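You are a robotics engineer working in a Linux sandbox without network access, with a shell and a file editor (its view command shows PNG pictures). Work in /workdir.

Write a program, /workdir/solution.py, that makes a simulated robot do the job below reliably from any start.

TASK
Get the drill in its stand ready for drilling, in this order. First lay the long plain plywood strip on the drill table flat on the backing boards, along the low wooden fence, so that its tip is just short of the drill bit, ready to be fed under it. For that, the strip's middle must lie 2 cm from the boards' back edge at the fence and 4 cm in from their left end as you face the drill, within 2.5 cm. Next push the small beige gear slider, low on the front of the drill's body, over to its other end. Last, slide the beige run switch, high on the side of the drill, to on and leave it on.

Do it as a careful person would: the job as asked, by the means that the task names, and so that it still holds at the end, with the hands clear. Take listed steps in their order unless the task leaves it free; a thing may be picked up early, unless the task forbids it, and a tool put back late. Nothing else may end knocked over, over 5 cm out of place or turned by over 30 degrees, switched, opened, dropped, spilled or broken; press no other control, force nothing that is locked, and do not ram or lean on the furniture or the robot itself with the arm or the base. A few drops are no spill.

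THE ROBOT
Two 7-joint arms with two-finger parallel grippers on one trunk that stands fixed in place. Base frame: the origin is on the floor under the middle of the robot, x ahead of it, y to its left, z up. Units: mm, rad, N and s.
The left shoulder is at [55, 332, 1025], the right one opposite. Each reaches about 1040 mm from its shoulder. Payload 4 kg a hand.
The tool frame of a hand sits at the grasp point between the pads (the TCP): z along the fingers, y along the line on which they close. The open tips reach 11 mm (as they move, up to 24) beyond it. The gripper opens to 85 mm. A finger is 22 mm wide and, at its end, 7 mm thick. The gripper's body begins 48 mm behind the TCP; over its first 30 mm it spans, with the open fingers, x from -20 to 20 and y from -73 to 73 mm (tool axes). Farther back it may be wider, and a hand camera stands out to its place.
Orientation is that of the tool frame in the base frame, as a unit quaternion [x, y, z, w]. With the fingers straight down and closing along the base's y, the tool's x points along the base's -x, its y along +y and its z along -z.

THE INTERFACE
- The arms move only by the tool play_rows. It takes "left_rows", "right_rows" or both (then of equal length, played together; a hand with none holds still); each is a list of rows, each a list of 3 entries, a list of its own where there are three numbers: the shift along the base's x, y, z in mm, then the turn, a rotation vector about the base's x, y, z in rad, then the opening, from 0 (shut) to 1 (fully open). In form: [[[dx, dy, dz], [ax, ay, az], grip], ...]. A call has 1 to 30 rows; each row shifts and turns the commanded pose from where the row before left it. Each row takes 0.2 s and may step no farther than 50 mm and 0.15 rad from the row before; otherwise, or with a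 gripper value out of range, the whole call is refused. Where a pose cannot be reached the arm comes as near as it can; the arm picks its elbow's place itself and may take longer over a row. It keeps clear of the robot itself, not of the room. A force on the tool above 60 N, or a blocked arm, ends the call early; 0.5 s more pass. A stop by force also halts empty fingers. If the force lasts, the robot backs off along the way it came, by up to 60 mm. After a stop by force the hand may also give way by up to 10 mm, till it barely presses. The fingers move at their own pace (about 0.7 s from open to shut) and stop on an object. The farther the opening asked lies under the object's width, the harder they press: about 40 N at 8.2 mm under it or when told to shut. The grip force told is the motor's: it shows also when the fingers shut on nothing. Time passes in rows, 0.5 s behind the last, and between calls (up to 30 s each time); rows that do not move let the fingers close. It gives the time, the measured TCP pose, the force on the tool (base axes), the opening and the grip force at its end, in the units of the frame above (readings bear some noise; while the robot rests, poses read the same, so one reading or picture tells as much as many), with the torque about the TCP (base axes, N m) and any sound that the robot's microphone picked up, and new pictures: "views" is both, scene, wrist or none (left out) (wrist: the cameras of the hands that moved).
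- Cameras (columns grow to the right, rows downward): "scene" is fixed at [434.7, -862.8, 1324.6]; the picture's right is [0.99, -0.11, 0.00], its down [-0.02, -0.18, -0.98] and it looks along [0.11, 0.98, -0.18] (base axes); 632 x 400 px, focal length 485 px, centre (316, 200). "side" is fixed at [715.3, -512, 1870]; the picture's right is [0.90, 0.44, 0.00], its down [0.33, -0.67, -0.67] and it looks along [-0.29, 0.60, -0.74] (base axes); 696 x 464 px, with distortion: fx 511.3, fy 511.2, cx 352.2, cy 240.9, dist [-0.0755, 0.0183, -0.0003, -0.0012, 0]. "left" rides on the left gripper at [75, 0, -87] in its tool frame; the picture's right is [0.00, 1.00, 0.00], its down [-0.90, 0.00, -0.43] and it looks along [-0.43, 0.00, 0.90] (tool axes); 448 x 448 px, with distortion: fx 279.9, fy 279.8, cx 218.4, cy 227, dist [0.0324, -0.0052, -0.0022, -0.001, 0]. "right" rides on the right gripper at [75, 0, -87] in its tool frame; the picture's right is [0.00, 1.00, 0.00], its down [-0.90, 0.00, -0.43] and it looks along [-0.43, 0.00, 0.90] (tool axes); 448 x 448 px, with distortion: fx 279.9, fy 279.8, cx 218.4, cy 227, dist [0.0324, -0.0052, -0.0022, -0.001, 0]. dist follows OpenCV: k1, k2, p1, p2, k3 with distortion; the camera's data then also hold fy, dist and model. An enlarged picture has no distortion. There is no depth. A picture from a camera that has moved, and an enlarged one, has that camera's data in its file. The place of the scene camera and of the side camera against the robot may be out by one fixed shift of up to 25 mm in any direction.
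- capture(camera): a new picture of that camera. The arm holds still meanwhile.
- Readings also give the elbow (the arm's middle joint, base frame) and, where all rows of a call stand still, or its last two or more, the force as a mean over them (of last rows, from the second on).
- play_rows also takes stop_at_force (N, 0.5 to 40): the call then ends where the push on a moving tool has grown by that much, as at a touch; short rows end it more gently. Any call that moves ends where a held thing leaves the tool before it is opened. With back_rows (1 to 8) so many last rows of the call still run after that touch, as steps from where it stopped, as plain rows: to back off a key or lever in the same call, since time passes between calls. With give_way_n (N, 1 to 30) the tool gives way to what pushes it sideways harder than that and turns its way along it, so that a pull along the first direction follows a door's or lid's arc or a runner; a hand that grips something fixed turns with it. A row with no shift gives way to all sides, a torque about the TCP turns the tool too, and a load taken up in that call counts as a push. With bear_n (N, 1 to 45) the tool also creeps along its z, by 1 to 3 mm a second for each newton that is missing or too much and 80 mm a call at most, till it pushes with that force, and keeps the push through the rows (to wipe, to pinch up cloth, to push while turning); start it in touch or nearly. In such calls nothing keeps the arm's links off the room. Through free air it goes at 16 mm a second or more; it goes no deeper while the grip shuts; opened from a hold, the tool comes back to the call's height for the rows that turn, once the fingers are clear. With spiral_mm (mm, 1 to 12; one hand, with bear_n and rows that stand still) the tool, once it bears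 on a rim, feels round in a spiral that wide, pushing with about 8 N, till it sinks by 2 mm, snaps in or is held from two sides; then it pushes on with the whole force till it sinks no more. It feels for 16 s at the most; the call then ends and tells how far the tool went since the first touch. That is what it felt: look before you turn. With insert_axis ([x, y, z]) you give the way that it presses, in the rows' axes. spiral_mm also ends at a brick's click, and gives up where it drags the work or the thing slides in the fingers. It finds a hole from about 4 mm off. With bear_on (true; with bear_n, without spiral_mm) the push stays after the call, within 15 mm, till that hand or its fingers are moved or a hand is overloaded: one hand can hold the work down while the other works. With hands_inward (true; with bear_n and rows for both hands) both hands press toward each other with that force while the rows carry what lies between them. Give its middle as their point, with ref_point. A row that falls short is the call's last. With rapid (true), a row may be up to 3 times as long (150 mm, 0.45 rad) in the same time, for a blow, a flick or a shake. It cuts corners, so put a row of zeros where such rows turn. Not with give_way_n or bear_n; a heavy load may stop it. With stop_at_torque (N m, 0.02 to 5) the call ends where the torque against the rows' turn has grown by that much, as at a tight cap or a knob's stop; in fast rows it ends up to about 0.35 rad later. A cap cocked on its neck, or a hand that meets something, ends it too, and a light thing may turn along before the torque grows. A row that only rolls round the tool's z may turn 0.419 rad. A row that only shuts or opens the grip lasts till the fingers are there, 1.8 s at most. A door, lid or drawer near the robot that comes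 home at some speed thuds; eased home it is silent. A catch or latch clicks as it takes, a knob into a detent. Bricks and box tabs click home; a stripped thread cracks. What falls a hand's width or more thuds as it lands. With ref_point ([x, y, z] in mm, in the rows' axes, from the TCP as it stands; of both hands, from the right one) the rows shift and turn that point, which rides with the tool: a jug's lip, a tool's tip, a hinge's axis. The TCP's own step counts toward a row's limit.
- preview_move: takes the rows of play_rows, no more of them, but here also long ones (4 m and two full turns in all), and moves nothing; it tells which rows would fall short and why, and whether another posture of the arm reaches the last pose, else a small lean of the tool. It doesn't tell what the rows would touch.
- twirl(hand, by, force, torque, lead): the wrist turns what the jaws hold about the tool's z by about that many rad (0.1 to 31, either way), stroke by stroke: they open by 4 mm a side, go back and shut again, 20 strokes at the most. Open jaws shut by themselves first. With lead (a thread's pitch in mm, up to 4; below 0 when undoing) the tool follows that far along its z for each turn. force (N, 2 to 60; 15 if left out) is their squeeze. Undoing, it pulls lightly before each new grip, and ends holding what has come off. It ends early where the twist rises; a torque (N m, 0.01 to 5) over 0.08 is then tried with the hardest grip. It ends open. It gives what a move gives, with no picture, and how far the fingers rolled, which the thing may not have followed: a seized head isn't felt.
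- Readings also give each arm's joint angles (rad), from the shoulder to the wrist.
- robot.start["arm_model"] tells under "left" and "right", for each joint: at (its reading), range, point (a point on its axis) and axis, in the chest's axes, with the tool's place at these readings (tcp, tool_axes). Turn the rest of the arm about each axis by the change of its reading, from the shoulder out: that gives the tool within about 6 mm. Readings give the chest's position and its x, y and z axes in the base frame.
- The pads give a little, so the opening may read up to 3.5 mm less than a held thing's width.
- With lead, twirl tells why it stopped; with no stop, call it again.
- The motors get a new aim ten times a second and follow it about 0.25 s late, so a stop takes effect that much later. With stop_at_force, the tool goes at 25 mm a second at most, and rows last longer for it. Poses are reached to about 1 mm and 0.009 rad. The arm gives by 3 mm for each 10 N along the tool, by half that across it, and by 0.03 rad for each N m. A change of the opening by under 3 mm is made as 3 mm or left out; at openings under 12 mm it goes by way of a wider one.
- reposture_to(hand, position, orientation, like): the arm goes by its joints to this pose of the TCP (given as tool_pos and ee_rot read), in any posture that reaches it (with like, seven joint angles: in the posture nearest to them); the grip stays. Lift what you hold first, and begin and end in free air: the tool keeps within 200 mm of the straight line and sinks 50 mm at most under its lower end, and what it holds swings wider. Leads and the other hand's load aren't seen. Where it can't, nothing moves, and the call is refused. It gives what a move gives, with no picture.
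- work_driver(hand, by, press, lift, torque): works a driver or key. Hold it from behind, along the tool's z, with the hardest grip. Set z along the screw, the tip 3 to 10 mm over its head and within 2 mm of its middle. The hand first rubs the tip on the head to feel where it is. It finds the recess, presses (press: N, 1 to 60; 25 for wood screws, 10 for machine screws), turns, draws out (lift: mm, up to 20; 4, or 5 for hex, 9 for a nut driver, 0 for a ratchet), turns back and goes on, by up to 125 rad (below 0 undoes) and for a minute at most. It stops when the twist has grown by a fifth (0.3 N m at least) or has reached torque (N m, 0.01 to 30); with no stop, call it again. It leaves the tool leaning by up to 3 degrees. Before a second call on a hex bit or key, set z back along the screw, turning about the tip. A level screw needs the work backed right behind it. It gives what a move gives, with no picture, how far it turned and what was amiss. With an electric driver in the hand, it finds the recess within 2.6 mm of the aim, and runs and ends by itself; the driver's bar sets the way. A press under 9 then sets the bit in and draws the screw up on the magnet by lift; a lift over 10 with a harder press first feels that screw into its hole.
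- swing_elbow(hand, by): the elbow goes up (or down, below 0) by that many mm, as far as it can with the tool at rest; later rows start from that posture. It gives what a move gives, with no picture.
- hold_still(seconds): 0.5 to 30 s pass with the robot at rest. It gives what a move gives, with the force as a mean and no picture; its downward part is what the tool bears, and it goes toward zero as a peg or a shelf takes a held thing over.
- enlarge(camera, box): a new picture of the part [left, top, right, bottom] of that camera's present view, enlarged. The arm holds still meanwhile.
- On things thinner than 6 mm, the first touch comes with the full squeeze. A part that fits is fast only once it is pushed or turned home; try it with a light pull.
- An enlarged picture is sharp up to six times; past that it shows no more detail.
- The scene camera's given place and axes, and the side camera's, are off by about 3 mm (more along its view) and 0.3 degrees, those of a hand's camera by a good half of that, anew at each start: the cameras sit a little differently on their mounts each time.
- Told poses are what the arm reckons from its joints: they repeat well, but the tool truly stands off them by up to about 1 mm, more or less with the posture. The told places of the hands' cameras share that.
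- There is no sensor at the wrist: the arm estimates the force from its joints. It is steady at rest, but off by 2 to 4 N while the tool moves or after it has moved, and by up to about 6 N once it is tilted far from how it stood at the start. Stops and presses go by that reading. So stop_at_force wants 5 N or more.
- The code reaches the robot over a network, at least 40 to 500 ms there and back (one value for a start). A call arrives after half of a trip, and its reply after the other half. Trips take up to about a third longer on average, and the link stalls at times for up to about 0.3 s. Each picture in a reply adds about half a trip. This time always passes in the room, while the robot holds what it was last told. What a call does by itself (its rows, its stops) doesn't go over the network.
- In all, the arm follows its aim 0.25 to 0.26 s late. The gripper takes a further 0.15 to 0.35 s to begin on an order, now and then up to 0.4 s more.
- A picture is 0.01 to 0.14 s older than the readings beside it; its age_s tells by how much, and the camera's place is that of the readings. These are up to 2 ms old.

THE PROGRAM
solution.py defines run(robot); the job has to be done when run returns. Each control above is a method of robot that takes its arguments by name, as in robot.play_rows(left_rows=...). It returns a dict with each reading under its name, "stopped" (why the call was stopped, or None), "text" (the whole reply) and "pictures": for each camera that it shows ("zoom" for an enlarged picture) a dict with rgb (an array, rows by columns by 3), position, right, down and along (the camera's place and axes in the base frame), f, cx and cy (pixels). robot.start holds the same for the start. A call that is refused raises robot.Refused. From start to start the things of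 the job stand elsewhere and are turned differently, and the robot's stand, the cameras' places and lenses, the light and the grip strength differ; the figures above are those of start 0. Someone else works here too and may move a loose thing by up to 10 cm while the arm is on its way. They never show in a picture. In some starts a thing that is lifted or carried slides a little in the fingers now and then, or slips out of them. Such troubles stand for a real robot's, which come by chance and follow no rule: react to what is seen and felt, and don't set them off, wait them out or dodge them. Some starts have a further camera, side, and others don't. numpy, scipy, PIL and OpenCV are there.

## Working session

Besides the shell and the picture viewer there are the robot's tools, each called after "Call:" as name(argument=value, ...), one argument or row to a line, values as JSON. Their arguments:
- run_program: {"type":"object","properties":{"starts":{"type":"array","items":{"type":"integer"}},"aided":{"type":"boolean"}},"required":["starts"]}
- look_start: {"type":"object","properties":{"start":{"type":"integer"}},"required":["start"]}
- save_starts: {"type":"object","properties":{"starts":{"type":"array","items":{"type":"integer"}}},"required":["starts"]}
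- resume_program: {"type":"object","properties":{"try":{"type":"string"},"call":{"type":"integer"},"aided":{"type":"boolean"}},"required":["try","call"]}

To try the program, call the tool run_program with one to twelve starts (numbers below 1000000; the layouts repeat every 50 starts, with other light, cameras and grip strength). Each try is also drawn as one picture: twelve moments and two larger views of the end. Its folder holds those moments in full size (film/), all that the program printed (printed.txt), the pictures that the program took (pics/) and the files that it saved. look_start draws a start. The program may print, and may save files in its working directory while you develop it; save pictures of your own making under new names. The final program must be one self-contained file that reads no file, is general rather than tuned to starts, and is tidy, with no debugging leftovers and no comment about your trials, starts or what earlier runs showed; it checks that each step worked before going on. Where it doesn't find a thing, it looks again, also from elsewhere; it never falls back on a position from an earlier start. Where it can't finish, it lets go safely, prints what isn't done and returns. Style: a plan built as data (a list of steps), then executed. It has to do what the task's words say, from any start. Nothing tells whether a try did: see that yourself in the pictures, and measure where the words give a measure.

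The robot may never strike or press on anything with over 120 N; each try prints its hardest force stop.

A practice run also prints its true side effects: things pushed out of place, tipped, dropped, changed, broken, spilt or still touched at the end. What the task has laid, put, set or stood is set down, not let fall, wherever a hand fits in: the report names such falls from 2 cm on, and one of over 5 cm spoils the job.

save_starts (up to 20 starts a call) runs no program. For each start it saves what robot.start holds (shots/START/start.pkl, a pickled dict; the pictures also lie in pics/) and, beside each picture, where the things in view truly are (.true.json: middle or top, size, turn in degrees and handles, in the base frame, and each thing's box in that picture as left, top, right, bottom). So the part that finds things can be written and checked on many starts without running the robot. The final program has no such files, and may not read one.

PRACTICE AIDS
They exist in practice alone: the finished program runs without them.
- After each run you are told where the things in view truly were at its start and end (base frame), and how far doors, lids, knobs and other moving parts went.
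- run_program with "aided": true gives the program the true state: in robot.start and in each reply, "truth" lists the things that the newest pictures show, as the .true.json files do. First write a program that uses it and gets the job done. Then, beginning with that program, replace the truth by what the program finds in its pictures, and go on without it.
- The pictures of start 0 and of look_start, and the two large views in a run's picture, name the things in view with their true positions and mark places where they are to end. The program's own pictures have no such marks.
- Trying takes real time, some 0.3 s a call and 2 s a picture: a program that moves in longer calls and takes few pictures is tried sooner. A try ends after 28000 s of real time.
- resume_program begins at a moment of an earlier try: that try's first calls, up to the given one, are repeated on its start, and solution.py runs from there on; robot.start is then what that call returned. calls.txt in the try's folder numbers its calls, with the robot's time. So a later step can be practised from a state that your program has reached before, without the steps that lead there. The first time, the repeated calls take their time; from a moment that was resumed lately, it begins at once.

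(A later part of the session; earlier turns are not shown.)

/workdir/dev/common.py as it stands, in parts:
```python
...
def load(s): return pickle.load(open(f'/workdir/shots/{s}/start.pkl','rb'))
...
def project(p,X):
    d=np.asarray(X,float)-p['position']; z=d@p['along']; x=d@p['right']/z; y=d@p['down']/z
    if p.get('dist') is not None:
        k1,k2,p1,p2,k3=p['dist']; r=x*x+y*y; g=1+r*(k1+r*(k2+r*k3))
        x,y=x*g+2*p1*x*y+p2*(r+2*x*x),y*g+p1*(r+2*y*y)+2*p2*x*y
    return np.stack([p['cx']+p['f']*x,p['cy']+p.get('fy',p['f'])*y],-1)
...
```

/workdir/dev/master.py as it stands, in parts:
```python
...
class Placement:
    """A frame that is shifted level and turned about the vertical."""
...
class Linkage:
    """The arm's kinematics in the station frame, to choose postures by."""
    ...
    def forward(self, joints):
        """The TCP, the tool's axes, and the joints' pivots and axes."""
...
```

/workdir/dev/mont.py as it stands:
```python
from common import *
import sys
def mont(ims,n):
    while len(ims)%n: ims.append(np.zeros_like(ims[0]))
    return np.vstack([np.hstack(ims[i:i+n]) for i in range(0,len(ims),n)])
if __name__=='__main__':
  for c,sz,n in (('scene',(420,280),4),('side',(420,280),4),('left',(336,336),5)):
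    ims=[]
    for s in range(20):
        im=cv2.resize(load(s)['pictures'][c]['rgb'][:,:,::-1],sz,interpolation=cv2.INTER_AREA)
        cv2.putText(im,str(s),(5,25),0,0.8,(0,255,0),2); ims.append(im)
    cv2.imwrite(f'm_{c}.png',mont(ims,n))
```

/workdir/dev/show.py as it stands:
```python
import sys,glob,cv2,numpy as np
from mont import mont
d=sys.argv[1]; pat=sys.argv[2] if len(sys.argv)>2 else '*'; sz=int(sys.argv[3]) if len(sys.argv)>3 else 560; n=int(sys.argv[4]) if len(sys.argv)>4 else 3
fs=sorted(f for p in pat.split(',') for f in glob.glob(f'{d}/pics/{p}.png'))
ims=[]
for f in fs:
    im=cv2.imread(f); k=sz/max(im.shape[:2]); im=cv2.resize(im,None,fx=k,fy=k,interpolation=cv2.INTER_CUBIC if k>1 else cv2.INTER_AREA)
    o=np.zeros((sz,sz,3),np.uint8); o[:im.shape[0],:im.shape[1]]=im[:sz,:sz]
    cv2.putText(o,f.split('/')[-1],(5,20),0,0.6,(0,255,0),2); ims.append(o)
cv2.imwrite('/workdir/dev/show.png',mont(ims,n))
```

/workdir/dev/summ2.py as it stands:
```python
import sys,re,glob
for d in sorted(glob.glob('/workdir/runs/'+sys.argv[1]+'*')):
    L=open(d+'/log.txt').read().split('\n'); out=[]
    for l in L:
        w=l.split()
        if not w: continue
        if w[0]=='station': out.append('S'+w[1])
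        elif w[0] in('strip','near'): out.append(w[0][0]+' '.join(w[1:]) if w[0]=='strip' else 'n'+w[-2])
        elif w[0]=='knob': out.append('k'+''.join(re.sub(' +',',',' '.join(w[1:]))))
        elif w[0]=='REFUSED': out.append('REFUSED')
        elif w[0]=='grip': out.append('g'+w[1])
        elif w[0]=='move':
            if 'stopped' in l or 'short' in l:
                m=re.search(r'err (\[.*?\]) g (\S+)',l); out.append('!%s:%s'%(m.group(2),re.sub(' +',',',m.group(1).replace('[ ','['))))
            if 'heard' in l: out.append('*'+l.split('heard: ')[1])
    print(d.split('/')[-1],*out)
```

View /workdir/dev/show.png

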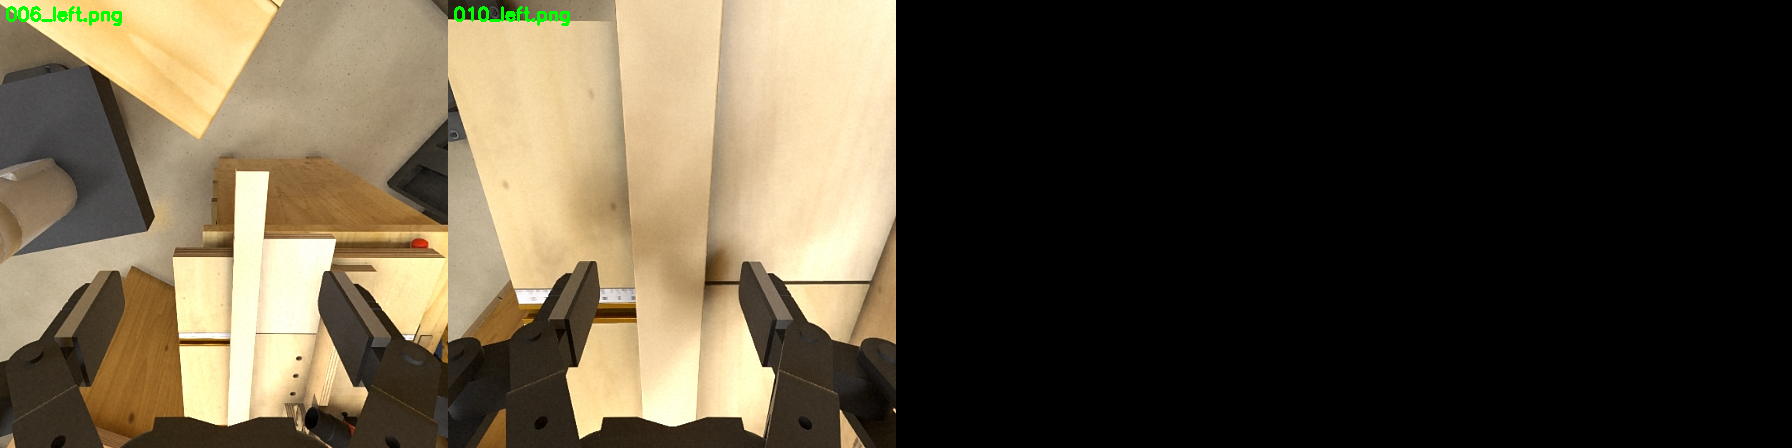

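Call:
run_program(
  starts=[13,0,7,9,48,49,53,54],
)

```text
start 13: the program ran to its end; ended at 131 s after 61 calls; force stops 0; side effects: none; picture: runs/017_start13/film.png
truly, at the start (base frame, mm): plywood strip middle [600.0, 240.0, 850.0], turned -57.0 degrees; support board middle [597.0, 339.0, 834.0], turned -57.0 degrees; gear slider middle [741.0, 134.0, 1091.0], slid to -0.0 (shut 0.0, open 22.0); electric drill middle [789.0, 213.0, 1120.0], slid to -0.0 (shut 0.0, open 48.0); chuck sleeve middle [763.0, 170.0, 990.0], turned to 0.0 degrees (shut 0.0, open 180.0); drill chuck middle [763.0, 170.0, 981.0], turned to 0.0 degrees (shut 0.0, open 360.0)
truly, at the end (base frame, mm): plywood strip middle [606.0, 402.0, 850.0], turned -57.0 degrees; support board middle [597.0, 339.0, 834.0], turned -57.0 degrees; gear slider middle [741.0, 134.0, 1113.0], slid to 22.0 (shut 0.0, open 22.0); drill run switch middle [744.0, 209.0, 1236.0], slid to 16.0 (shut 0.0, open 16.0); drill trigger middle [798.0, 229.0, 1243.0], slid to -0.0 (shut 0.0, open 7.0); electric drill middle [789.0, 213.0, 1120.0], slid to -0.0 (shut 0.0, open 48.0); orange clamp lever middle [822.0, 307.0, 1104.0], turned to -0.0 degrees (shut 0.0, open 80.0); chuck sleeve middle [763.0, 170.0, 990.0], turned to 0.0 degrees (shut 0.0, open 180.0); drill chuck middle [763.0, 170.0, 981.0], turned to 0.0 degrees (shut 0.0, open 360.0); feed lever middle [926.0, 209.0, 1098.0], turned to -0.0 degrees (shut 0.0, open 100.0); drill carriage middle [909.0, 295.0, 1035.0], slid to -0.0 (shut 0.0, open 27.0); drill bit middle [763.0, 170.0, 920.0], turned -90.0 degrees; clamp trigger middle [861.0, 89.0, 999.0], turned to -0.0 degrees (shut 0.0, open 14.0)
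truly, parts that move: gear slider slides from 0 (shut) to 22 (open) mm: -0 at the start, -0 to 22 on the way, 22 at the end; electric drill slides from 0 (shut) to 48 (open) mm: -0 at the start, -0 to -0 on the way, -0 at the end; chuck sleeve turns from 0 (shut) to 180 (open) degrees: 0 at the start, 0 to 0 on the way, 0 at the end; drill chuck turns from 0 (shut) to 360 (open) degrees: 0 at the start, 0 to 0 on the way, 0 at the end; clear case lid turns from 0 (shut) to 120 (open) degrees: 0 at the start, 0 to 0 on the way, 0 at the end; orange clamp lever turns from 0 (shut) to 80 (open) degrees: -0 at the start, -0 to -0 on the way, -0 at the end; sander switch slides from 0 (shut) to 12 (open) mm: 0 at the start, 0 to 0 on the way, 0 at the end; boom crank turns from 0 (shut) to 280 (open) degrees: -0 at the start, -0 to -0 on the way, -0 at the end
Done: the strip lies along the fence, the gear slider is at its other end and the drill is on.

start 0: the program ran to its end; ended at 77 s after 36 calls; force stops 0; side effects: none; picture: runs/017_start0/film.png
truly, at the start (base frame, mm): plywood strip middle [550.0, 190.0, 850.0], turned -57.0 degrees; support board middle [547.0, 289.0, 834.0], turned -57.0 degrees; gear slider middle [691.0, 84.0, 1091.0], slid to -0.0 (shut 0.0, open 22.0); electric drill middle [739.0, 163.0, 1120.0], slid to -0.0 (shut 0.0, open 48.0); orange clamp lever middle [772.0, 257.0, 1104.0], turned to -0.0 degrees (shut 0.0, open 80.0); chuck sleeve middle [713.0, 120.0, 990.0], turned to 0.0 degrees (shut 0.0, open 180.0); drill chuck middle [713.0, 120.0, 981.0], turned to 0.0 degrees (shut 0.0, open 360.0); clear case lid middle [138.0, 696.0, 1015.0], turned to 0.0 degrees (shut 0.0, open 120.0)
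truly, at the end (base frame, mm): plywood strip middle [558.0, 350.0, 850.0], turned -57.0 degrees; support board middle [547.0, 289.0, 834.0], turned -57.0 degrees; gear slider middle [691.0, 84.0, 1091.0], slid to -0.0 (shut 0.0, open 22.0); electric drill middle [739.0, 163.0, 1120.0], slid to -0.0 (shut 0.0, open 48.0); chuck sleeve middle [713.0, 120.0, 990.0], turned to 0.0 degrees (shut 0.0, open 180.0); drill chuck middle [713.0, 120.0, 981.0], turned to 0.0 degrees (shut 0.0, open 360.0); orange clamp lever middle [772.0, 257.0, 1104.0], turned to -0.0 degrees (shut 0.0, open 80.0); drill bit middle [713.0, 120.0, 920.0], turned -90.0 degrees
truly, parts that move: gear slider slides from 0 (shut) to 22 (open) mm: -0 at the start, -0 to -0 on the way, -0 at the end; electric drill slides from 0 (shut) to 48 (open) mm: -0 at the start, -0 to -0 on the way, -0 at the end; orange clamp lever turns from 0 (shut) to 80 (open) degrees: -0 at the start, -0 to -0 on the way, -0 at the end; chuck sleeve turns from 0 (shut) to 180 (open) degrees: 0 at the start, 0 to 0 on the way, 0 at the end; drill chuck turns from 0 (shut) to 360 (open) degrees: 0 at the start, 0 to 0 on the way, 0 at the end; clear case lid turns from 0 (shut) to 120 (open) degrees: 0 at the start, 0 to 0 on the way, 0 at the end; boom crank turns from 0 (shut) to 280 (open) degrees: -0 at the start, -0 to -0 on the way, -0 at the end; drill fence slides from 0 (shut) to 20 (open) mm: 0 at the start, 0 to 0 on the way, 0 at the end
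Not done (the arm has no safe posture for it): push the gear slider to its other end; slide the run switch to on.

start 7: the program ran to its end; ended at 142 s after 61 calls; force stops 0; side effects: none; picture: runs/017_start7/film.png
truly, at the start (base frame, mm): plywood strip middle [325.0, 594.0, 850.0], turned -12.0 degrees; support board middle [253.0, 662.0, 834.0], turned -12.0 degrees; gear slider middle [500.0, 619.0, 1091.0], slid to -0.0 (shut 0.0, open 22.0); chuck sleeve middle [490.0, 660.0, 990.0], turned to 0.0 degrees (shut 0.0, open 180.0); electric drill middle [478.0, 709.0, 1120.0], slid to -0.0 (shut 0.0, open 48.0); drill bit middle [490.0, 660.0, 920.0], turned -45.0 degrees; drill trigger middle [473.0, 727.0, 1243.0], slid to -0.0 (shut 0.0, open 7.0); backing board middle [494.0, 611.0, 834.0], turned -12.0 degrees; clamp trigger middle [617.0, 672.0, 999.0], turned to -0.0 degrees (shut 0.0, open 14.0); bar clamp middle [619.0, 683.0, 898.0], turned -12.0 degrees
truly, at the end (base frame, mm): plywood strip middle [216.0, 717.0, 850.0], turned -12.0 degrees; support board middle [253.0, 662.0, 834.0], turned -12.0 degrees; gear slider middle [500.0, 619.0, 1113.0], slid to 22.0 (shut 0.0, open 22.0); drill run switch middle [448.0, 674.0, 1236.0], slid to 16.0 (shut 0.0, open 16.0); drill trigger middle [473.0, 727.0, 1243.0], slid to -0.0 (shut 0.0, open 7.0); electric drill middle [478.0, 709.0, 1120.0], slid to -0.0 (shut 0.0, open 48.0); orange clamp lever middle [435.0, 799.0, 1104.0], turned to -0.0 degrees (shut 0.0, open 80.0); chuck sleeve middle [490.0, 660.0, 990.0], turned to 0.0 degrees (shut 0.0, open 180.0); feed lever middle [577.0, 803.0, 1098.0], turned to -0.0 degrees (shut 0.0, open 100.0); drill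 carriage middle [504.0, 851.0, 1035.0], slid to -0.0 (shut 0.0, open 27.0); drill bit middle [490.0, 660.0, 920.0], turned -45.0 degrees; clamp trigger middle [617.0, 672.0, 999.0], turned to -0.0 degrees (shut 0.0, open 14.0)
truly, parts that move: gear slider slides from 0 (shut) to 22 (open) mm: -0 at the start, -0 to 22 on the way, 22 at the end; chuck sleeve turns from 0 (shut) to 180 (open) degrees: 0 at the start, 0 to 0 on the way, 0 at the end; electric drill slides from 0 (shut) to 48 (open) mm: -0 at the start, -0 to -0 on the way, -0 at the end; drill trigger slides from 0 (shut) to 7 (open) mm: -0 at the start, -0 to -0 on the way, -0 at the end; clamp trigger turns from 0 (shut) to 14 (open) degrees: -0 at the start, -0 to -0 on the way, -0 at the end; orange clamp lever turns from 0 (shut) to 80 (open) degrees: -0 at the start, -0 to -0 on the way, -0 at the end; clear case lid turns from 0 (shut) to 120 (open) degrees: 0 at the start, 0 to 0 on the way, 0 at the end; sander switch slides from 0 (shut) to 12 (open) mm: 0 at the start, 0 to 0 on the way, 0 at the end
Done: the strip lies along the fence, the gear slider is at its other end and the drill is on.

start 9: the program ran to its end; ended at 126 s after 61 calls; force stops 0; side effects: none; picture: runs/017_start9/film.png
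truly, at the start (base frame, mm): plywood strip middle [600.0, 190.0, 850.0], turned -57.0 degrees; support board middle [597.0, 289.0, 834.0], turned -57.0 degrees; gear slider middle [741.0, 84.0, 1091.0], slid to -0.0 (shut 0.0, open 22.0); clear case lid middle [188.0, 696.0, 1015.0], turned to 0.0 degrees (shut 0.0, open 120.0); wooden roller middle [40.0, 510.0, 910.0], turned -31.0 degrees; wooden roller middle [80.0, 575.0, 910.0], turned -21.0 degrees; electric drill middle [789.0, 163.0, 1120.0], slid to -0.0 (shut 0.0, open 48.0)
truly, at the end (base frame, mm): plywood strip middle [605.0, 351.0, 850.0], turned -56.0 degrees; support board middle [597.0, 289.0, 834.0], turned -57.0 degrees; gear slider middle [741.0, 84.0, 1113.0], slid to 22.0 (shut 0.0, open 22.0); drill run switch middle [744.0, 159.0, 1236.0], slid to 15.9 (shut 0.0, open 16.0); drill trigger middle [798.0, 179.0, 1243.0], slid to -0.0 (shut 0.0, open 7.0); electric drill middle [789.0, 163.0, 1120.0], slid to -0.0 (shut 0.0, open 48.0); orange clamp lever middle [822.0, 257.0, 1104.0], turned to -0.0 degrees (shut 0.0, open 80.0); chuck sleeve middle [763.0, 120.0, 990.0], turned to 0.0 degrees (shut 0.0, open 180.0); feed lever middle [926.0, 159.0, 1098.0], turned to -0.0 degrees (shut 0.0, open 100.0); drill carriage middle [909.0, 245.0, 1035.0], slid to -0.0 (shut 0.0, open 27.0); drill bit middle [763.0, 120.0, 920.0], turned -90.0 degrees; clamp trigger middle [861.0, 39.0, 999.0], turned to -0.0 degrees (shut 0.0, open 14.0)
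truly, parts that move: gear slider slides from 0 (shut) to 22 (open) mm: -0 at the start, -0 to 22 on the way, 22 at the end; clear case lid turns from 0 (shut) to 120 (open) degrees: 0 at the start, 0 to 0 on the way, 0 at the end; electric drill slides from 0 (shut) to 48 (open) mm: -0 at the start, -0 to -0 on the way, -0 at the end; sander switch slides from 0 (shut) to 12 (open) mm: 0 at the start, 0 to 0 on the way, 0 at the end; orange clamp lever turns from 0 (shut) to 80 (open) degrees: -0 at the start, -0 to -0 on the way, -0 at the end; chuck sleeve turns from 0 (shut) to 180 (open) degrees: 0 at the start, 0 to 0 on the way, 0 at the end; boom crank turns from 0 (shut) to 280 (open) degrees: -0 at the start, -0 to -0 on the way, -0 at the end; drill fence slides from 0 (shut) to 20 (open) mm: 0 at the start, 0 to 0 on the way, 0 at the end
Done: the strip lies along the fence, the gear slider is at its other end and the drill is on.

start 48: the program ran to its end; ended at 115 s after 61 calls; force stops 0; side effects: none; picture: runs/017_start48/film.png
truly, at the start (base frame, mm): plywood strip middle [600.0, 190.0, 850.0], turned -57.0 degrees; support board middle [597.0, 289.0, 834.0], turned -57.0 degrees; gear slider middle [741.0, 84.0, 1091.0], slid to -0.0 (shut 0.0, open 22.0); drill run switch middle [735.0, 146.0, 1236.0], slid to 0.0 (shut 0.0, open 16.0); dowel pin middle [214.0, 708.0, 1038.0], turned 0.0 degrees; clear case lid middle [188.0, 696.0, 1015.0], turned to 0.0 degrees (shut 0.0, open 120.0); dowel pin middle [214.0, 708.0, 998.0], turned 0.0 degrees; dowel pin middle [162.0, 707.0, 1038.0], turned 0.0 degrees; wooden roller middle [80.0, 575.0, 910.0], turned -21.0 degrees; dowel pin middle [188.0, 723.0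, 1038.0], turned 0.0 degrees; dowel pin middle [162.0, 707.0, 998.0], turned 0.0 degrees; dowel pin middle [188.0, 723.0, 998.0], turned 0.0 degrees; electric drill middle [789.0, 163.0, 1120.0], slid to -0.0 (shut 0.0, open 48.0)
truly, at the end (base frame, mm): plywood strip middle [608.0, 353.0, 850.0], turned -57.0 degrees; support board middle [597.0, 289.0, 834.0], turned -57.0 degrees; gear slider middle [741.0, 84.0, 1113.0], slid to 22.0 (shut 0.0, open 22.0); drill run switch middle [744.0, 159.0, 1236.0], slid to 16.0 (shut 0.0, open 16.0); drill trigger middle [798.0, 179.0, 1243.0], slid to -0.0 (shut 0.0, open 7.0); electric drill middle [789.0, 163.0, 1120.0], slid to -0.0 (shut 0.0, open 48.0); orange clamp lever middle [822.0, 257.0, 1104.0], turned to -0.0 degrees (shut 0.0, open 80.0); chuck sleeve middle [763.0, 120.0, 990.0], turned to 0.0 degrees (shut 0.0, open 180.0); drill chuck middle [763.0, 120.0, 981.0], turned to 0.0 degrees (shut 0.0, open 360.0); feed lever middle [926.0, 159.0, 1098.0], turned to -0.0 degrees (shut 0.0, open 100.0); drill carriage middle [909.0, 245.0, 1035.0], slid to -0.0 (shut 0.0, open 27.0); drill bit middle [763.0, 120.0, 920.0], turned -90.0 degrees; clamp trigger middle [861.0, 39.0, 999.0], turned to -0.0 degrees (shut 0.0, open 14.0)
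truly, parts that move: gear slider slides from 0 (shut) to 22 (open) mm: -0 at the start, -0 to 22 on the way, 22 at the end; drill run switch slides from 0 (shut) to 16 (open) mm: 0 at the start, 0 to 16 on the way, 16 at the end; clear case lid turns from 0 (shut) to 120 (open) degrees: 0 at the start, 0 to 0 on the way, 0 at the end; electric drill slides from 0 (shut) to 48 (open) mm: -0 at the start, -0 to -0 on the way, -0 at the end; sander switch slides from 0 (shut) to 12 (open) mm: 0 at the start, 0 to 0 on the way, 0 at the end; drill chuck turns from 0 (shut) to 360 (open) degrees: 0 at the start, 0 to 0 on the way, 0 at the end; chuck sleeve turns from 0 (shut) to 180 (open) degrees: 0 at the start, 0 to 0 on the way, 0 at the end; drill fence slides from 0 (shut) to 20 (open) mm: 0 at the start, 0 to 0 on the way, 0 at the end
Done: the strip lies along the fence, the gear slider is at its other end and the drill is on.

start 49: the program ran to its end; ended at 139 s after 61 calls; force stops 0; side effects: none; picture: runs/017_start49/film.png
truly, at the start (base frame, mm): plywood strip middle [600.0, 190.0, 850.0], turned -57.0 degrees; support board middle [597.0, 289.0, 834.0], turned -57.0 degrees; gear slider middle [741.0, 84.0, 1091.0], slid to -0.0 (shut 0.0, open 22.0); clear case lid middle [188.0, 696.0, 1015.0], turned to 0.0 degrees (shut 0.0, open 120.0); wooden roller middle [40.0, 510.0, 910.0], turned -31.0 degrees; wooden roller middle [80.0, 575.0, 910.0], turned -21.0 degrees
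truly, at the end (base frame, mm): plywood strip middle [608.0, 353.0, 850.0], turned -56.0 degrees; support board middle [597.0, 289.0, 834.0], turned -57.0 degrees; gear slider middle [741.0, 84.0, 1113.0], slid to 22.0 (shut 0.0, open 22.0); drill run switch middle [744.0, 159.0, 1236.0], slid to 16.0 (shut 0.0, open 16.0); drill trigger middle [798.0, 179.0, 1243.0], slid to -0.0 (shut 0.0, open 7.0); electric drill middle [789.0, 163.0, 1120.0], slid to -0.0 (shut 0.0, open 48.0); orange clamp lever middle [822.0, 257.0, 1104.0], turned to -0.0 degrees (shut 0.0, open 80.0); chuck sleeve middle [763.0, 120.0, 990.0], turned to 0.0 degrees (shut 0.0, open 180.0); drill chuck middle [763.0, 120.0, 981.0], turned to 0.0 degrees (shut 0.0, open 360.0); feed lever middle [926.0, 159.0, 1098.0], turned to -0.0 degrees (shut 0.0, open 100.0); drill carriage middle [909.0, 245.0, 1035.0], slid to -0.0 (shut 0.0, open 27.0); drill bit middle [763.0, 120.0, 920.0], turned -90.0 degrees; clamp trigger middle [861.0, 39.0, 999.0], turned to -0.0 degrees (shut 0.0, open 14.0)
truly, parts that move: gear slider slides from 0 (shut) to 22 (open) mm: -0 at the start, -0 to 22 on the way, 22 at the end; clear case lid turns from 0 (shut) to 120 (open) degrees: 0 at the start, 0 to 0 on the way, 0 at the end; sander switch slides from 0 (shut) to 12 (open) mm: 0 at the start, 0 to 0 on the way, 0 at the end; electric drill slides from 0 (shut) to 48 (open) mm: -0 at the start, -0 to -0 on the way, -0 at the end; orange clamp lever turns from 0 (shut) to 80 (open) degrees: -0 at the start, -0 to -0 on the way, -0 at the end; chuck sleeve turns from 0 (shut) to 180 (open) degrees: 0 at the start, 0 to 0 on the way, 0 at the end; drill chuck turns from 0 (shut) to 360 (open) degrees: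 0 at the start, 0 to 0 on the way, 0 at the end; boom crank turns from 0 (shut) to 280 (open) degrees: -0 at the start, -0 to -0 on the way, -0 at the end
Done: the strip lies along the fence, the gear slider is at its other end and the drill is on.

start 53: the program ran to its end; ended at 65 s after 37 calls; force stops 0; side effects: none; picture: runs/017_start53/film.png
truly, at the start (base frame, mm): plywood strip middle [550.0, 190.0, 850.0], turned -57.0 degrees; support board middle [547.0, 289.0, 834.0], turned -57.0 degrees; gear slider middle [691.0, 84.0, 1091.0], slid to -0.0 (shut 0.0, open 22.0); drill run switch middle [685.0, 146.0, 1236.0], slid to 0.0 (shut 0.0, open 16.0); electric drill middle [739.0, 163.0, 1120.0], slid to -0.0 (shut 0.0, open 48.0); orange clamp lever middle [772.0, 257.0, 1104.0], turned to -0.0 degrees (shut 0.0, open 80.0); drill trigger middle [748.0, 179.0, 1243.0], slid to -0.0 (shut 0.0, open 7.0); chuck sleeve middle [713.0, 120.0, 990.0], turned to 0.0 degrees (shut 0.0, open 180.0); dowel pin middle [164.0, 708.0, 1038.0], turned 0.0 degrees; clear case lid middle [138.0, 696.0, 1015.0], turned to 0.0 degrees (shut 0.0, open 120.0); dowel pin middle [164.0, 708.0, 998.0], turned 0.0 degrees
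truly, at the end (base frame, mm): plywood strip middle [556.0, 352.0, 850.0], turned -56.0 degrees; support board middle [547.0, 289.0, 834.0], turned -57.0 degrees; gear slider middle [691.0, 84.0, 1091.0], slid to -0.0 (shut 0.0, open 22.0); drill run switch middle [685.0, 146.0, 1236.0], slid to 0.0 (shut 0.0, open 16.0); electric drill middle [739.0, 163.0, 1120.0], slid to -0.0 (shut 0.0, open 48.0); drill trigger middle [748.0, 179.0, 1243.0], slid to -0.0 (shut 0.0, open 7.0); chuck sleeve middle [713.0, 120.0, 990.0], turned to 0.0 degrees (shut 0.0, open 180.0); orange clamp lever middle [772.0, 257.0, 1104.0], turned to -0.0 degrees (shut 0.0, open 80.0); drill bit middle [713.0, 120.0, 920.0], turned -90.0 degrees
truly, parts that move: gear slider slides from 0 (shut) to 22 (open) mm: -0 at the start, -0 to -0 on the way, -0 at the end; drill run switch slides from 0 (shut) to 16 (open) mm: 0 at the start, 0 to 0 on the way, 0 at the end; electric drill slides from 0 (shut) to 48 (open) mm: -0 at the start, -0 to -0 on the way, -0 at the end; orange clamp lever turns from 0 (shut) to 80 (open) degrees: -0 at the start, -0 to -0 on the way, -0 at the end; drill trigger slides from 0 (shut) to 7 (open) mm: -0 at the start, -0 to -0 on the way, -0 at the end; chuck sleeve turns from 0 (shut) to 180 (open) degrees: 0 at the start, 0 to 0 on the way, 0 at the end; clear case lid turns from 0 (shut) to 120 (open) degrees: 0 at the start, 0 to 0 on the way, 0 at the end; sander switch slides from 0 (shut) to 12 (open) mm: 0 at the start, 0 to 0 on the way, 0 at the end
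Not done (the arm has no safe posture for it): push the gear slider to its other end; slide the run switch to on.

start 54: the program ran to its end; ended at 79 s after 37 calls; force stops 0; side effects: none; picture: runs/017_start54/film.png
truly, at the start (base frame, mm): plywood strip middle [550.0, 190.0, 850.0], turned -57.0 degrees; support board middle [547.0, 289.0, 834.0], turned -57.0 degrees; gear slider middle [691.0, 84.0, 1091.0], slid to -0.0 (shut 0.0, open 22.0); drill run switch middle [685.0, 146.0, 1236.0], slid to 0.0 (shut 0.0, open 16.0); electric drill middle [739.0, 163.0, 1120.0], slid to -0.0 (shut 0.0, open 48.0); orange clamp lever middle [772.0, 257.0, 1104.0], turned to -0.0 degrees (shut 0.0, open 80.0); drill trigger middle [748.0, 179.0, 1243.0], slid to -0.0 (shut 0.0, open 7.0); chuck sleeve middle [713.0, 120.0, 990.0], turned to 0.0 degrees (shut 0.0, open 180.0); dowel pin middle [164.0, 708.0, 1038.0], turned 0.0 degrees; clear case lid middle [138.0, 696.0, 1015.0], turned to 0.0 degrees (shut 0.0, open 120.0); dowel pin middle [164.0, 708.0, 998.0], turned 0.0 degrees
truly, at the end (base frame, mm): plywood strip middle [559.0, 354.0, 850.0], turned -57.0 degrees; support board middle [547.0, 289.0, 834.0], turned -57.0 degrees; gear slider middle [691.0, 84.0, 1091.0], slid to -0.0 (shut 0.0, open 22.0); drill run switch middle [685.0, 146.0, 1236.0], slid to 0.0 (shut 0.0, open 16.0); electric drill middle [739.0, 163.0, 1120.0], slid to -0.0 (shut 0.0, open 48.0); drill trigger middle [748.0, 179.0, 1243.0], slid to -0.0 (shut 0.0, open 7.0); chuck sleeve middle [713.0, 120.0, 990.0], turned to 0.0 degrees (shut 0.0, open 180.0); orange clamp lever middle [772.0, 257.0, 1104.0], turned to -0.0 degrees (shut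 0.0, open 80.0); drill bit middle [713.0, 120.0, 920.0], turned -90.0 degrees
truly, parts that move: gear slider slides from 0 (shut) to 22 (open) mm: -0 at the start, -0 to -0 on the way, -0 at the end; drill run switch slides from 0 (shut) to 16 (open) mm: 0 at the start, 0 to 0 on the way, 0 at the end; electric drill slides from 0 (shut) to 48 (open) mm: -0 at the start, -0 to -0 on the way, -0 at the end; orange clamp lever turns from 0 (shut) to 80 (open) degrees: -0 at the start, -0 to -0 on the way, -0 at the end; drill trigger slides from 0 (shut) to 7 (open) mm: -0 at the start, -0 to -0 on the way, -0 at the end; chuck sleeve turns from 0 (shut) to 180 (open) degrees: 0 at the start, 0 to 0 on the way, 0 at the end; clear case lid turns from 0 (shut) to 120 (open) degrees: 0 at the start, 0 to 0 on the way, 0 at the end; sander switch slides from 0 (shut) to 12 (open) mm: 0 at the start, 0 to 0 on the way, 0 at the end
Not done (the arm has no safe posture for it): push the gear slider to its other end; slide the run switch to on.
```

```bash
cd /workdir; python dev/summ2.py 017
```

```text
017_start0 S7.3 S4.8 s(-150.0 -98.5 -0.40) 0.65 0.48 g-25.0 n0.54 n0.48 S5.8 s(-282.0 -1.0 -0.60) 0.63 0.40 REFUSED REFUSED REFUSED REFUSED REFUSED REFUSED REFUSED REFUSED
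017_start13 S5.8 S7.2 s(-147.0 -99.5 -0.40) 0.66 0.47 g-25.0 n0.48 n0.45 S6.3 s(-278.0 -5.5 0.20) 0.69 0.40 k[1.,4.] !6:[,4.7,-10.5,-0.1] !12:[0.9,-0.,-5.9] *click k[22.,4.] k[,0.5,-2.,] !6:[-12.9,-7.1,0.3] *click k[16.,-2.]
017_start48 S6.7 S7.4 s(-148.0 -99.0 -0.40) 0.66 0.47 g-25.0 n0.60 n0.57 S5.8 s(-280.0 -2.5 0.20) 0.68 0.40 k[2.5,1.,] !6:[,6.6,-13.9,0.4] !12:[-0.4,0.6,-7.8] *click k[24.,1.] k[-2.,0.5] !6:[-12.8,-6.1,0.2] *click k[13.5,0.5]
017_start49 S6.5 S6.7 s(-147.0 -99.5 -0.20) 0.71 0.47 g-25.0 n0.65 n0.61 S5.8 s(-279.2 -3.4 0.40) 0.70 0.41 k[,2.5,-2.,] !6:[,7.1,-14.9,-0.2] !12:[-0.6,0.3,-7.2] *click k[24.5,-2.5] k[-3.,1.5] !6:[-10.4,-5.6,0.9] *click k[12.5,1.,]
017_start53 S7.5 S7.1 s(-147.0 -99.5 -0.40) 0.68 0.48 g-25.0 n0.59 n0.58 S6.2 s(-279.0 -4.5 0.20) 0.68 0.40 REFUSED REFUSED REFUSED REFUSED REFUSED REFUSED REFUSED REFUSED
017_start54 S7.4 S7.1 s(-147.0 -99.5 -0.20) 0.68 0.47 g-25.0 n0.58 n0.47 S5.8 s(-278.0 -3.0 -0.40) 0.71 0.39 REFUSED REFUSED REFUSED REFUSED REFUSED REFUSED REFUSED REFUSED
017_start7 S6.9 S2.1 S7.3 s(-147.0 -99.5 -0.20) 0.70 0.47 g-25.0 n0.48 n0.48 S7.1 s(-279.0 -2.0 0.00) 0.72 0.40 k[-1.,2.5] !6:[,5.9,-14.,-0.,] !12:[0.8,-0.2,-4.8] *click k[20.5,2.5] k[-0.5,-2.5] !6:[-15.4,-7.4,0.6] *click k[15.,-2.]
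017_start9 S6.4 S7.3 s(-147.0 -99.5 -0.40) 0.65 0.47 g-25.0 n0.46 n0.45 S6.6 s(-278.0 -7.0 0.40) 0.67 0.40 k[1.,4.] !6:[5.1,-9.9,0.1] !12:[0.2,0.5,-6.7] *click k[22.5,4.,] k[-1.,-2.] !6:[-11.6,-6.1,0.6] *click k[14.,-2.]
```

```bash
cd /workdir; awk '/^strip \(-2/{f=1} f' runs/017_start0/log.txt | cut -c1-260; grep station runs/017_start0/log.txt;  tail -1 runs/017_start53/log.txt | cut -c1-300; python dev/show.py runs/017_start0 '009_left,007_left' 448 3; python - <<'E'
import cv2,numpy as np
a=cv2.imread('/workdir/dev/show.png'); b=cv2.imread('/workdir/runs/017_start0/film.png')[600:,:640]
a[:400,896:]=cv2.resize(b[:,192:],(448,400)); cv2.imwrite('/workdir/dev/show.png',a)
E
```

```text
strip (-282.0 -1.0 -0.60) 0.63 0.40
postures 19 from [-0.539  0.014 -0.342  1.705  0.01   1.424 -1.962]
REFUSED [-1.42 -0.99 -1.82  1.49  0.38  1.16 -2.16] it found no way there; nothing moved
postures 12 from [-1.244 -0.522 -1.463  1.817  0.14   1.047 -2.155]
REFUSED [-1.37 -0.81 -1.73  1.62  0.26  1.1  -2.09] it found no way there; nothing moved
postures 12 from [-1.244 -0.522 -1.463  1.817  0.14   1.047 -2.155]
REFUSED [-1.36 -0.82 -1.7   1.62  0.22  1.09 -2.07] it found no way there; nothing moved
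postures 12 from [-1.244 -0.522 -1.463  1.817  0.14   1.047 -2.155]
REFUSED [-1.41 -0.77 -1.84  1.6   0.36  1.15 -2.12] it found no way there; nothing moved
postures 12 from [-1.244 -0.522 -1.463  1.817  0.14   1.047 -2.155]
REFUSED [-1.36 -0.84 -1.66  1.62  0.18  1.08 -2.06] it found no way there; nothing moved
postures 12 from [-1.244 -0.522 -1.463  1.817  0.14   1.047 -2.155]
REFUSED [-1.35 -0.86 -1.63  1.63  0.14  1.08 -2.04] it found no way there; nothing moved
postures 12 from [-1.244 -0.522 -1.463  1.817  0.14   1.047 -2.155]
REFUSED [-1.35 -0.9  -1.56  1.62  0.05  1.07 -2.  ] it found no way there; nothing moved
postures 12 from [-1.244 -0.522 -1.463  1.817  0.14   1.047 -2.155]
REFUSED [-1.45 -0.74 -1.94  1.58  0.45  1.2  -2.14] it found no way there; nothing moved
 move [-250.5 -224.  1160.5] err [-0.1  0.1  0.1] g None ok F [-0.4  0.8 -1.1] w 85.3 t 77.0
station 7.3 (715.4 119.4 -56.52)
station 4.8 (714.1 118.5 -56.67)
station 5.8 (714.3 117.7 -56.41)
 move [-249.4 -224.8 1161.4] err [ 0.2  0.6 -0.2] g None ok F [-0.6 -0.6 -0.9] w 85.1 t 64.8Traceback (most recent call last):
  File "/workdir/dev/show.py", line 10, in <module>
    cv2.imwrite('/workdir/dev/show.png',mont(ims,n))
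                                        ~~~~^^^^^^^
  File "/workdir/dev/mont.py", line 5, in mont
    return np.vstack([np.hstack(ims[i:i+n]) for i in range(0,len(ims),n)])
           ~~~~~~~~~^^^^^^^^^^^^^^^^^^^^^^^^^^^^^^^^^^^^^^^^^^^^^^^^^^^^^^
    return _nx.concatenate(arrs, 0, dtype=dtype, casting=casting)
           ~~~~~~~~~~~~~~~^^^^^^^^^^^^^^^^^^^^^^^^^^^^^^^^^^^^^^^
ValueError: need at least one array to concatenate
Traceback (most recent call last):
  File "<stdin>", line 3, in <module>
ValueError: could not broadcast input array from shape (400,448,3) into shape (400,896,3)
```

View /workdir/dev/show.png

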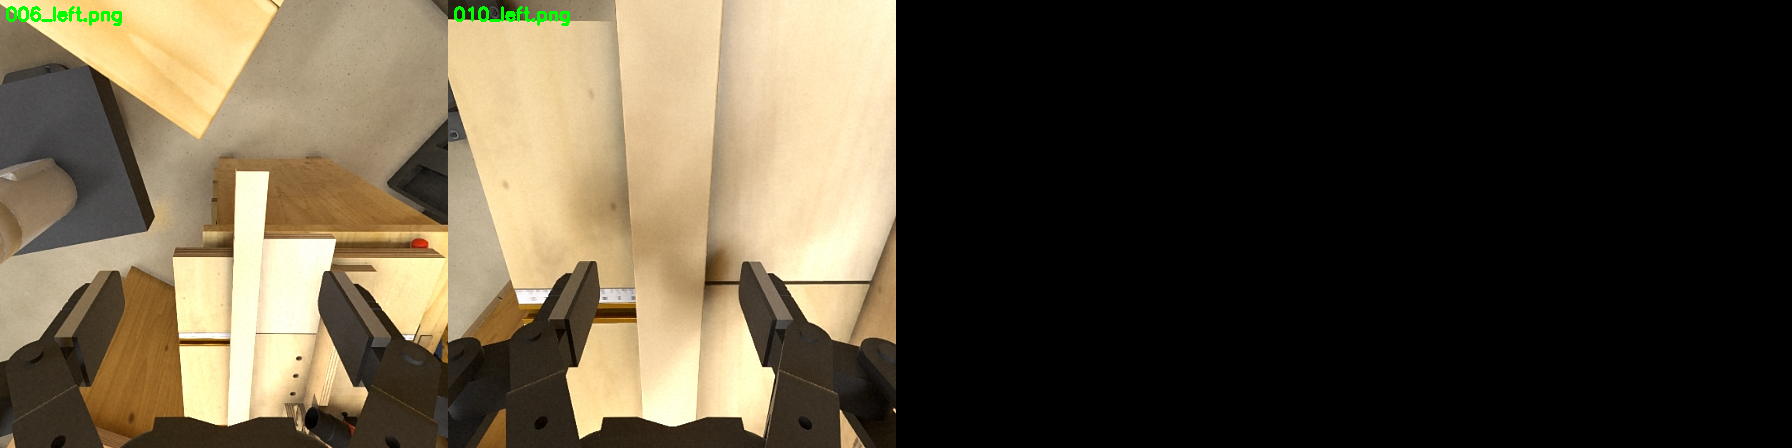

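```bash
cd /workdir/dev; ls ../runs/017_start0/pics | grep png | tr '\n' ' '; cat > t13.py <<'E'
from master import *
import common as C
np.set_printoptions(suppress=True,precision=0,linewidth=150)
st=C.load(0); L=Linkage(st,Placement())
for n,j in [('ok0',[-1.244,-0.522,-1.463,1.817,0.14,1.047,-2.155]),('ref',[-1.42,-0.99,-1.82,1.49,0.38,1.16,-2.16]),('ref',[-1.37,-0.81,-1.73,1.62,0.26,1.1,-2.09]),('ref',[-1.35,-0.9,-1.56,1.62,0.05,1.07,-2.]),('ref',[-1.45,-0.74,-1.94,1.58,0.45,1.2,-2.14]),('ok41',[1.33,1.103,0.698,0.824,0.866,1.555,-1.765]),('ok41',[1.157,0.826,0.63,0.944,0.515,1.759,-1.885]),('ok005',[1.3,1.04,0.6,1.08,0.98,1.44,-1.97]),('ok13',[1.293,0.963,0.525,1.084,1.044,1.511,-1.939]),('ok1',[-2.1,-0.8,-2.2,1.7,0.9,1.3,-2.1])]:
    t,a,p,_=L.forward(np.array(j)); print(n,p[1],p[3],p[5],t)
E
python t13.py; grep -h swing ../runs/017_start7/log.txt; python - <<'E'
import common as C,numpy as np,cv2
p=C.load(1)['pictures']['scene']
im=p['rgb'][:,:,::-1].copy()
for z in range(700,1700,100):
  for (x,y,c) in((0,0,(0,255,0)),(-100,0,(255,0,0)),(100,0,(0,0,255))):
    u=C.project(p,[x,y,z]); cv2.circle(im,tuple(int(v) for v in u),2,c,-1)
q=C.load(1)['pictures']['side']; im2=q['rgb'][:,:,::-1].copy()
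for z in range(700,1700,100):
  for (x,y,c) in((0,0,(0,255,0)),(-100,0,(255,0,0)),(100,0,(0,0,255))):
    u=C.project(q,[x,y,z]); cv2.circle(im2,tuple(int(v) for v in u),2,c,-1)
cv2.imwrite('a.png',np.hstack([cv2.resize(im,(632,400)),cv2.resize(im2,(600,400)),cv2.imread('/workdir/runs/017_start0/film.png')[600:,:640]]))
E
```

```text
000_left.png 000_right.png 000_scene.png 000_side.png 008_left.png 010_left.png 015_left.png 017_left.png 032_left.png 034_left.png ok0 [  55.  332. 1025.] [ -20.  130. 1386.] [ 287.   90. 1333.] [ 424.  241. 1100.]
ref [  55.  331. 1025.] [  -7.  -19. 1250.] [ 282. -131. 1194.] [ 483.   89. 1111.]
ref [  55.  331. 1025.] [ -14.   30. 1310.] [ 283.  -59. 1259.] [ 463.  141. 1107.]
ref [  55.  331. 1025.] [ -25.    7. 1281.] [ 284.  -52. 1269.] [ 465.  140. 1108.]
ref [  55.  331. 1025.] [  11.   46. 1331.] [ 289.  -75. 1249.] [ 464.  138. 1108.]
ok41 [  65.  331. 1025.] [ 157.  -35. 1211.] [ 361. -265. 1145.] [ 588.  -56. 1120.]
ok41 [  65.  332. 1025.] [ 191.   47. 1307.] [ 435. -149. 1278.] [ 531.   93. 1110.]
ok005 [  65.  331. 1025.] [ 164.  -20. 1235.] [ 375. -216. 1109.] [ 604.   -9. 1084.]
ok13 [  65.  331. 1025.] [ 161.   -2. 1262.] [ 361. -215. 1146.] [ 588.   -7. 1119.]
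ok1 [  55.  327. 1025.] [ 201.   59. 1314.] [ 467.   96. 1150.] [ 501.  402. 1126.]
swing [-1.641, -0.075, -0.031, 1.789, 0.003, 1.429, -1.325] 17.4
swing [-2.091, -0.869, -2.093, 1.677, 0.792, 1.269, -2.028] 76.5
swing [-0.958, -0.271, 0.602, 1.679, -0.916, 1.4, -1.789] 116.0
```

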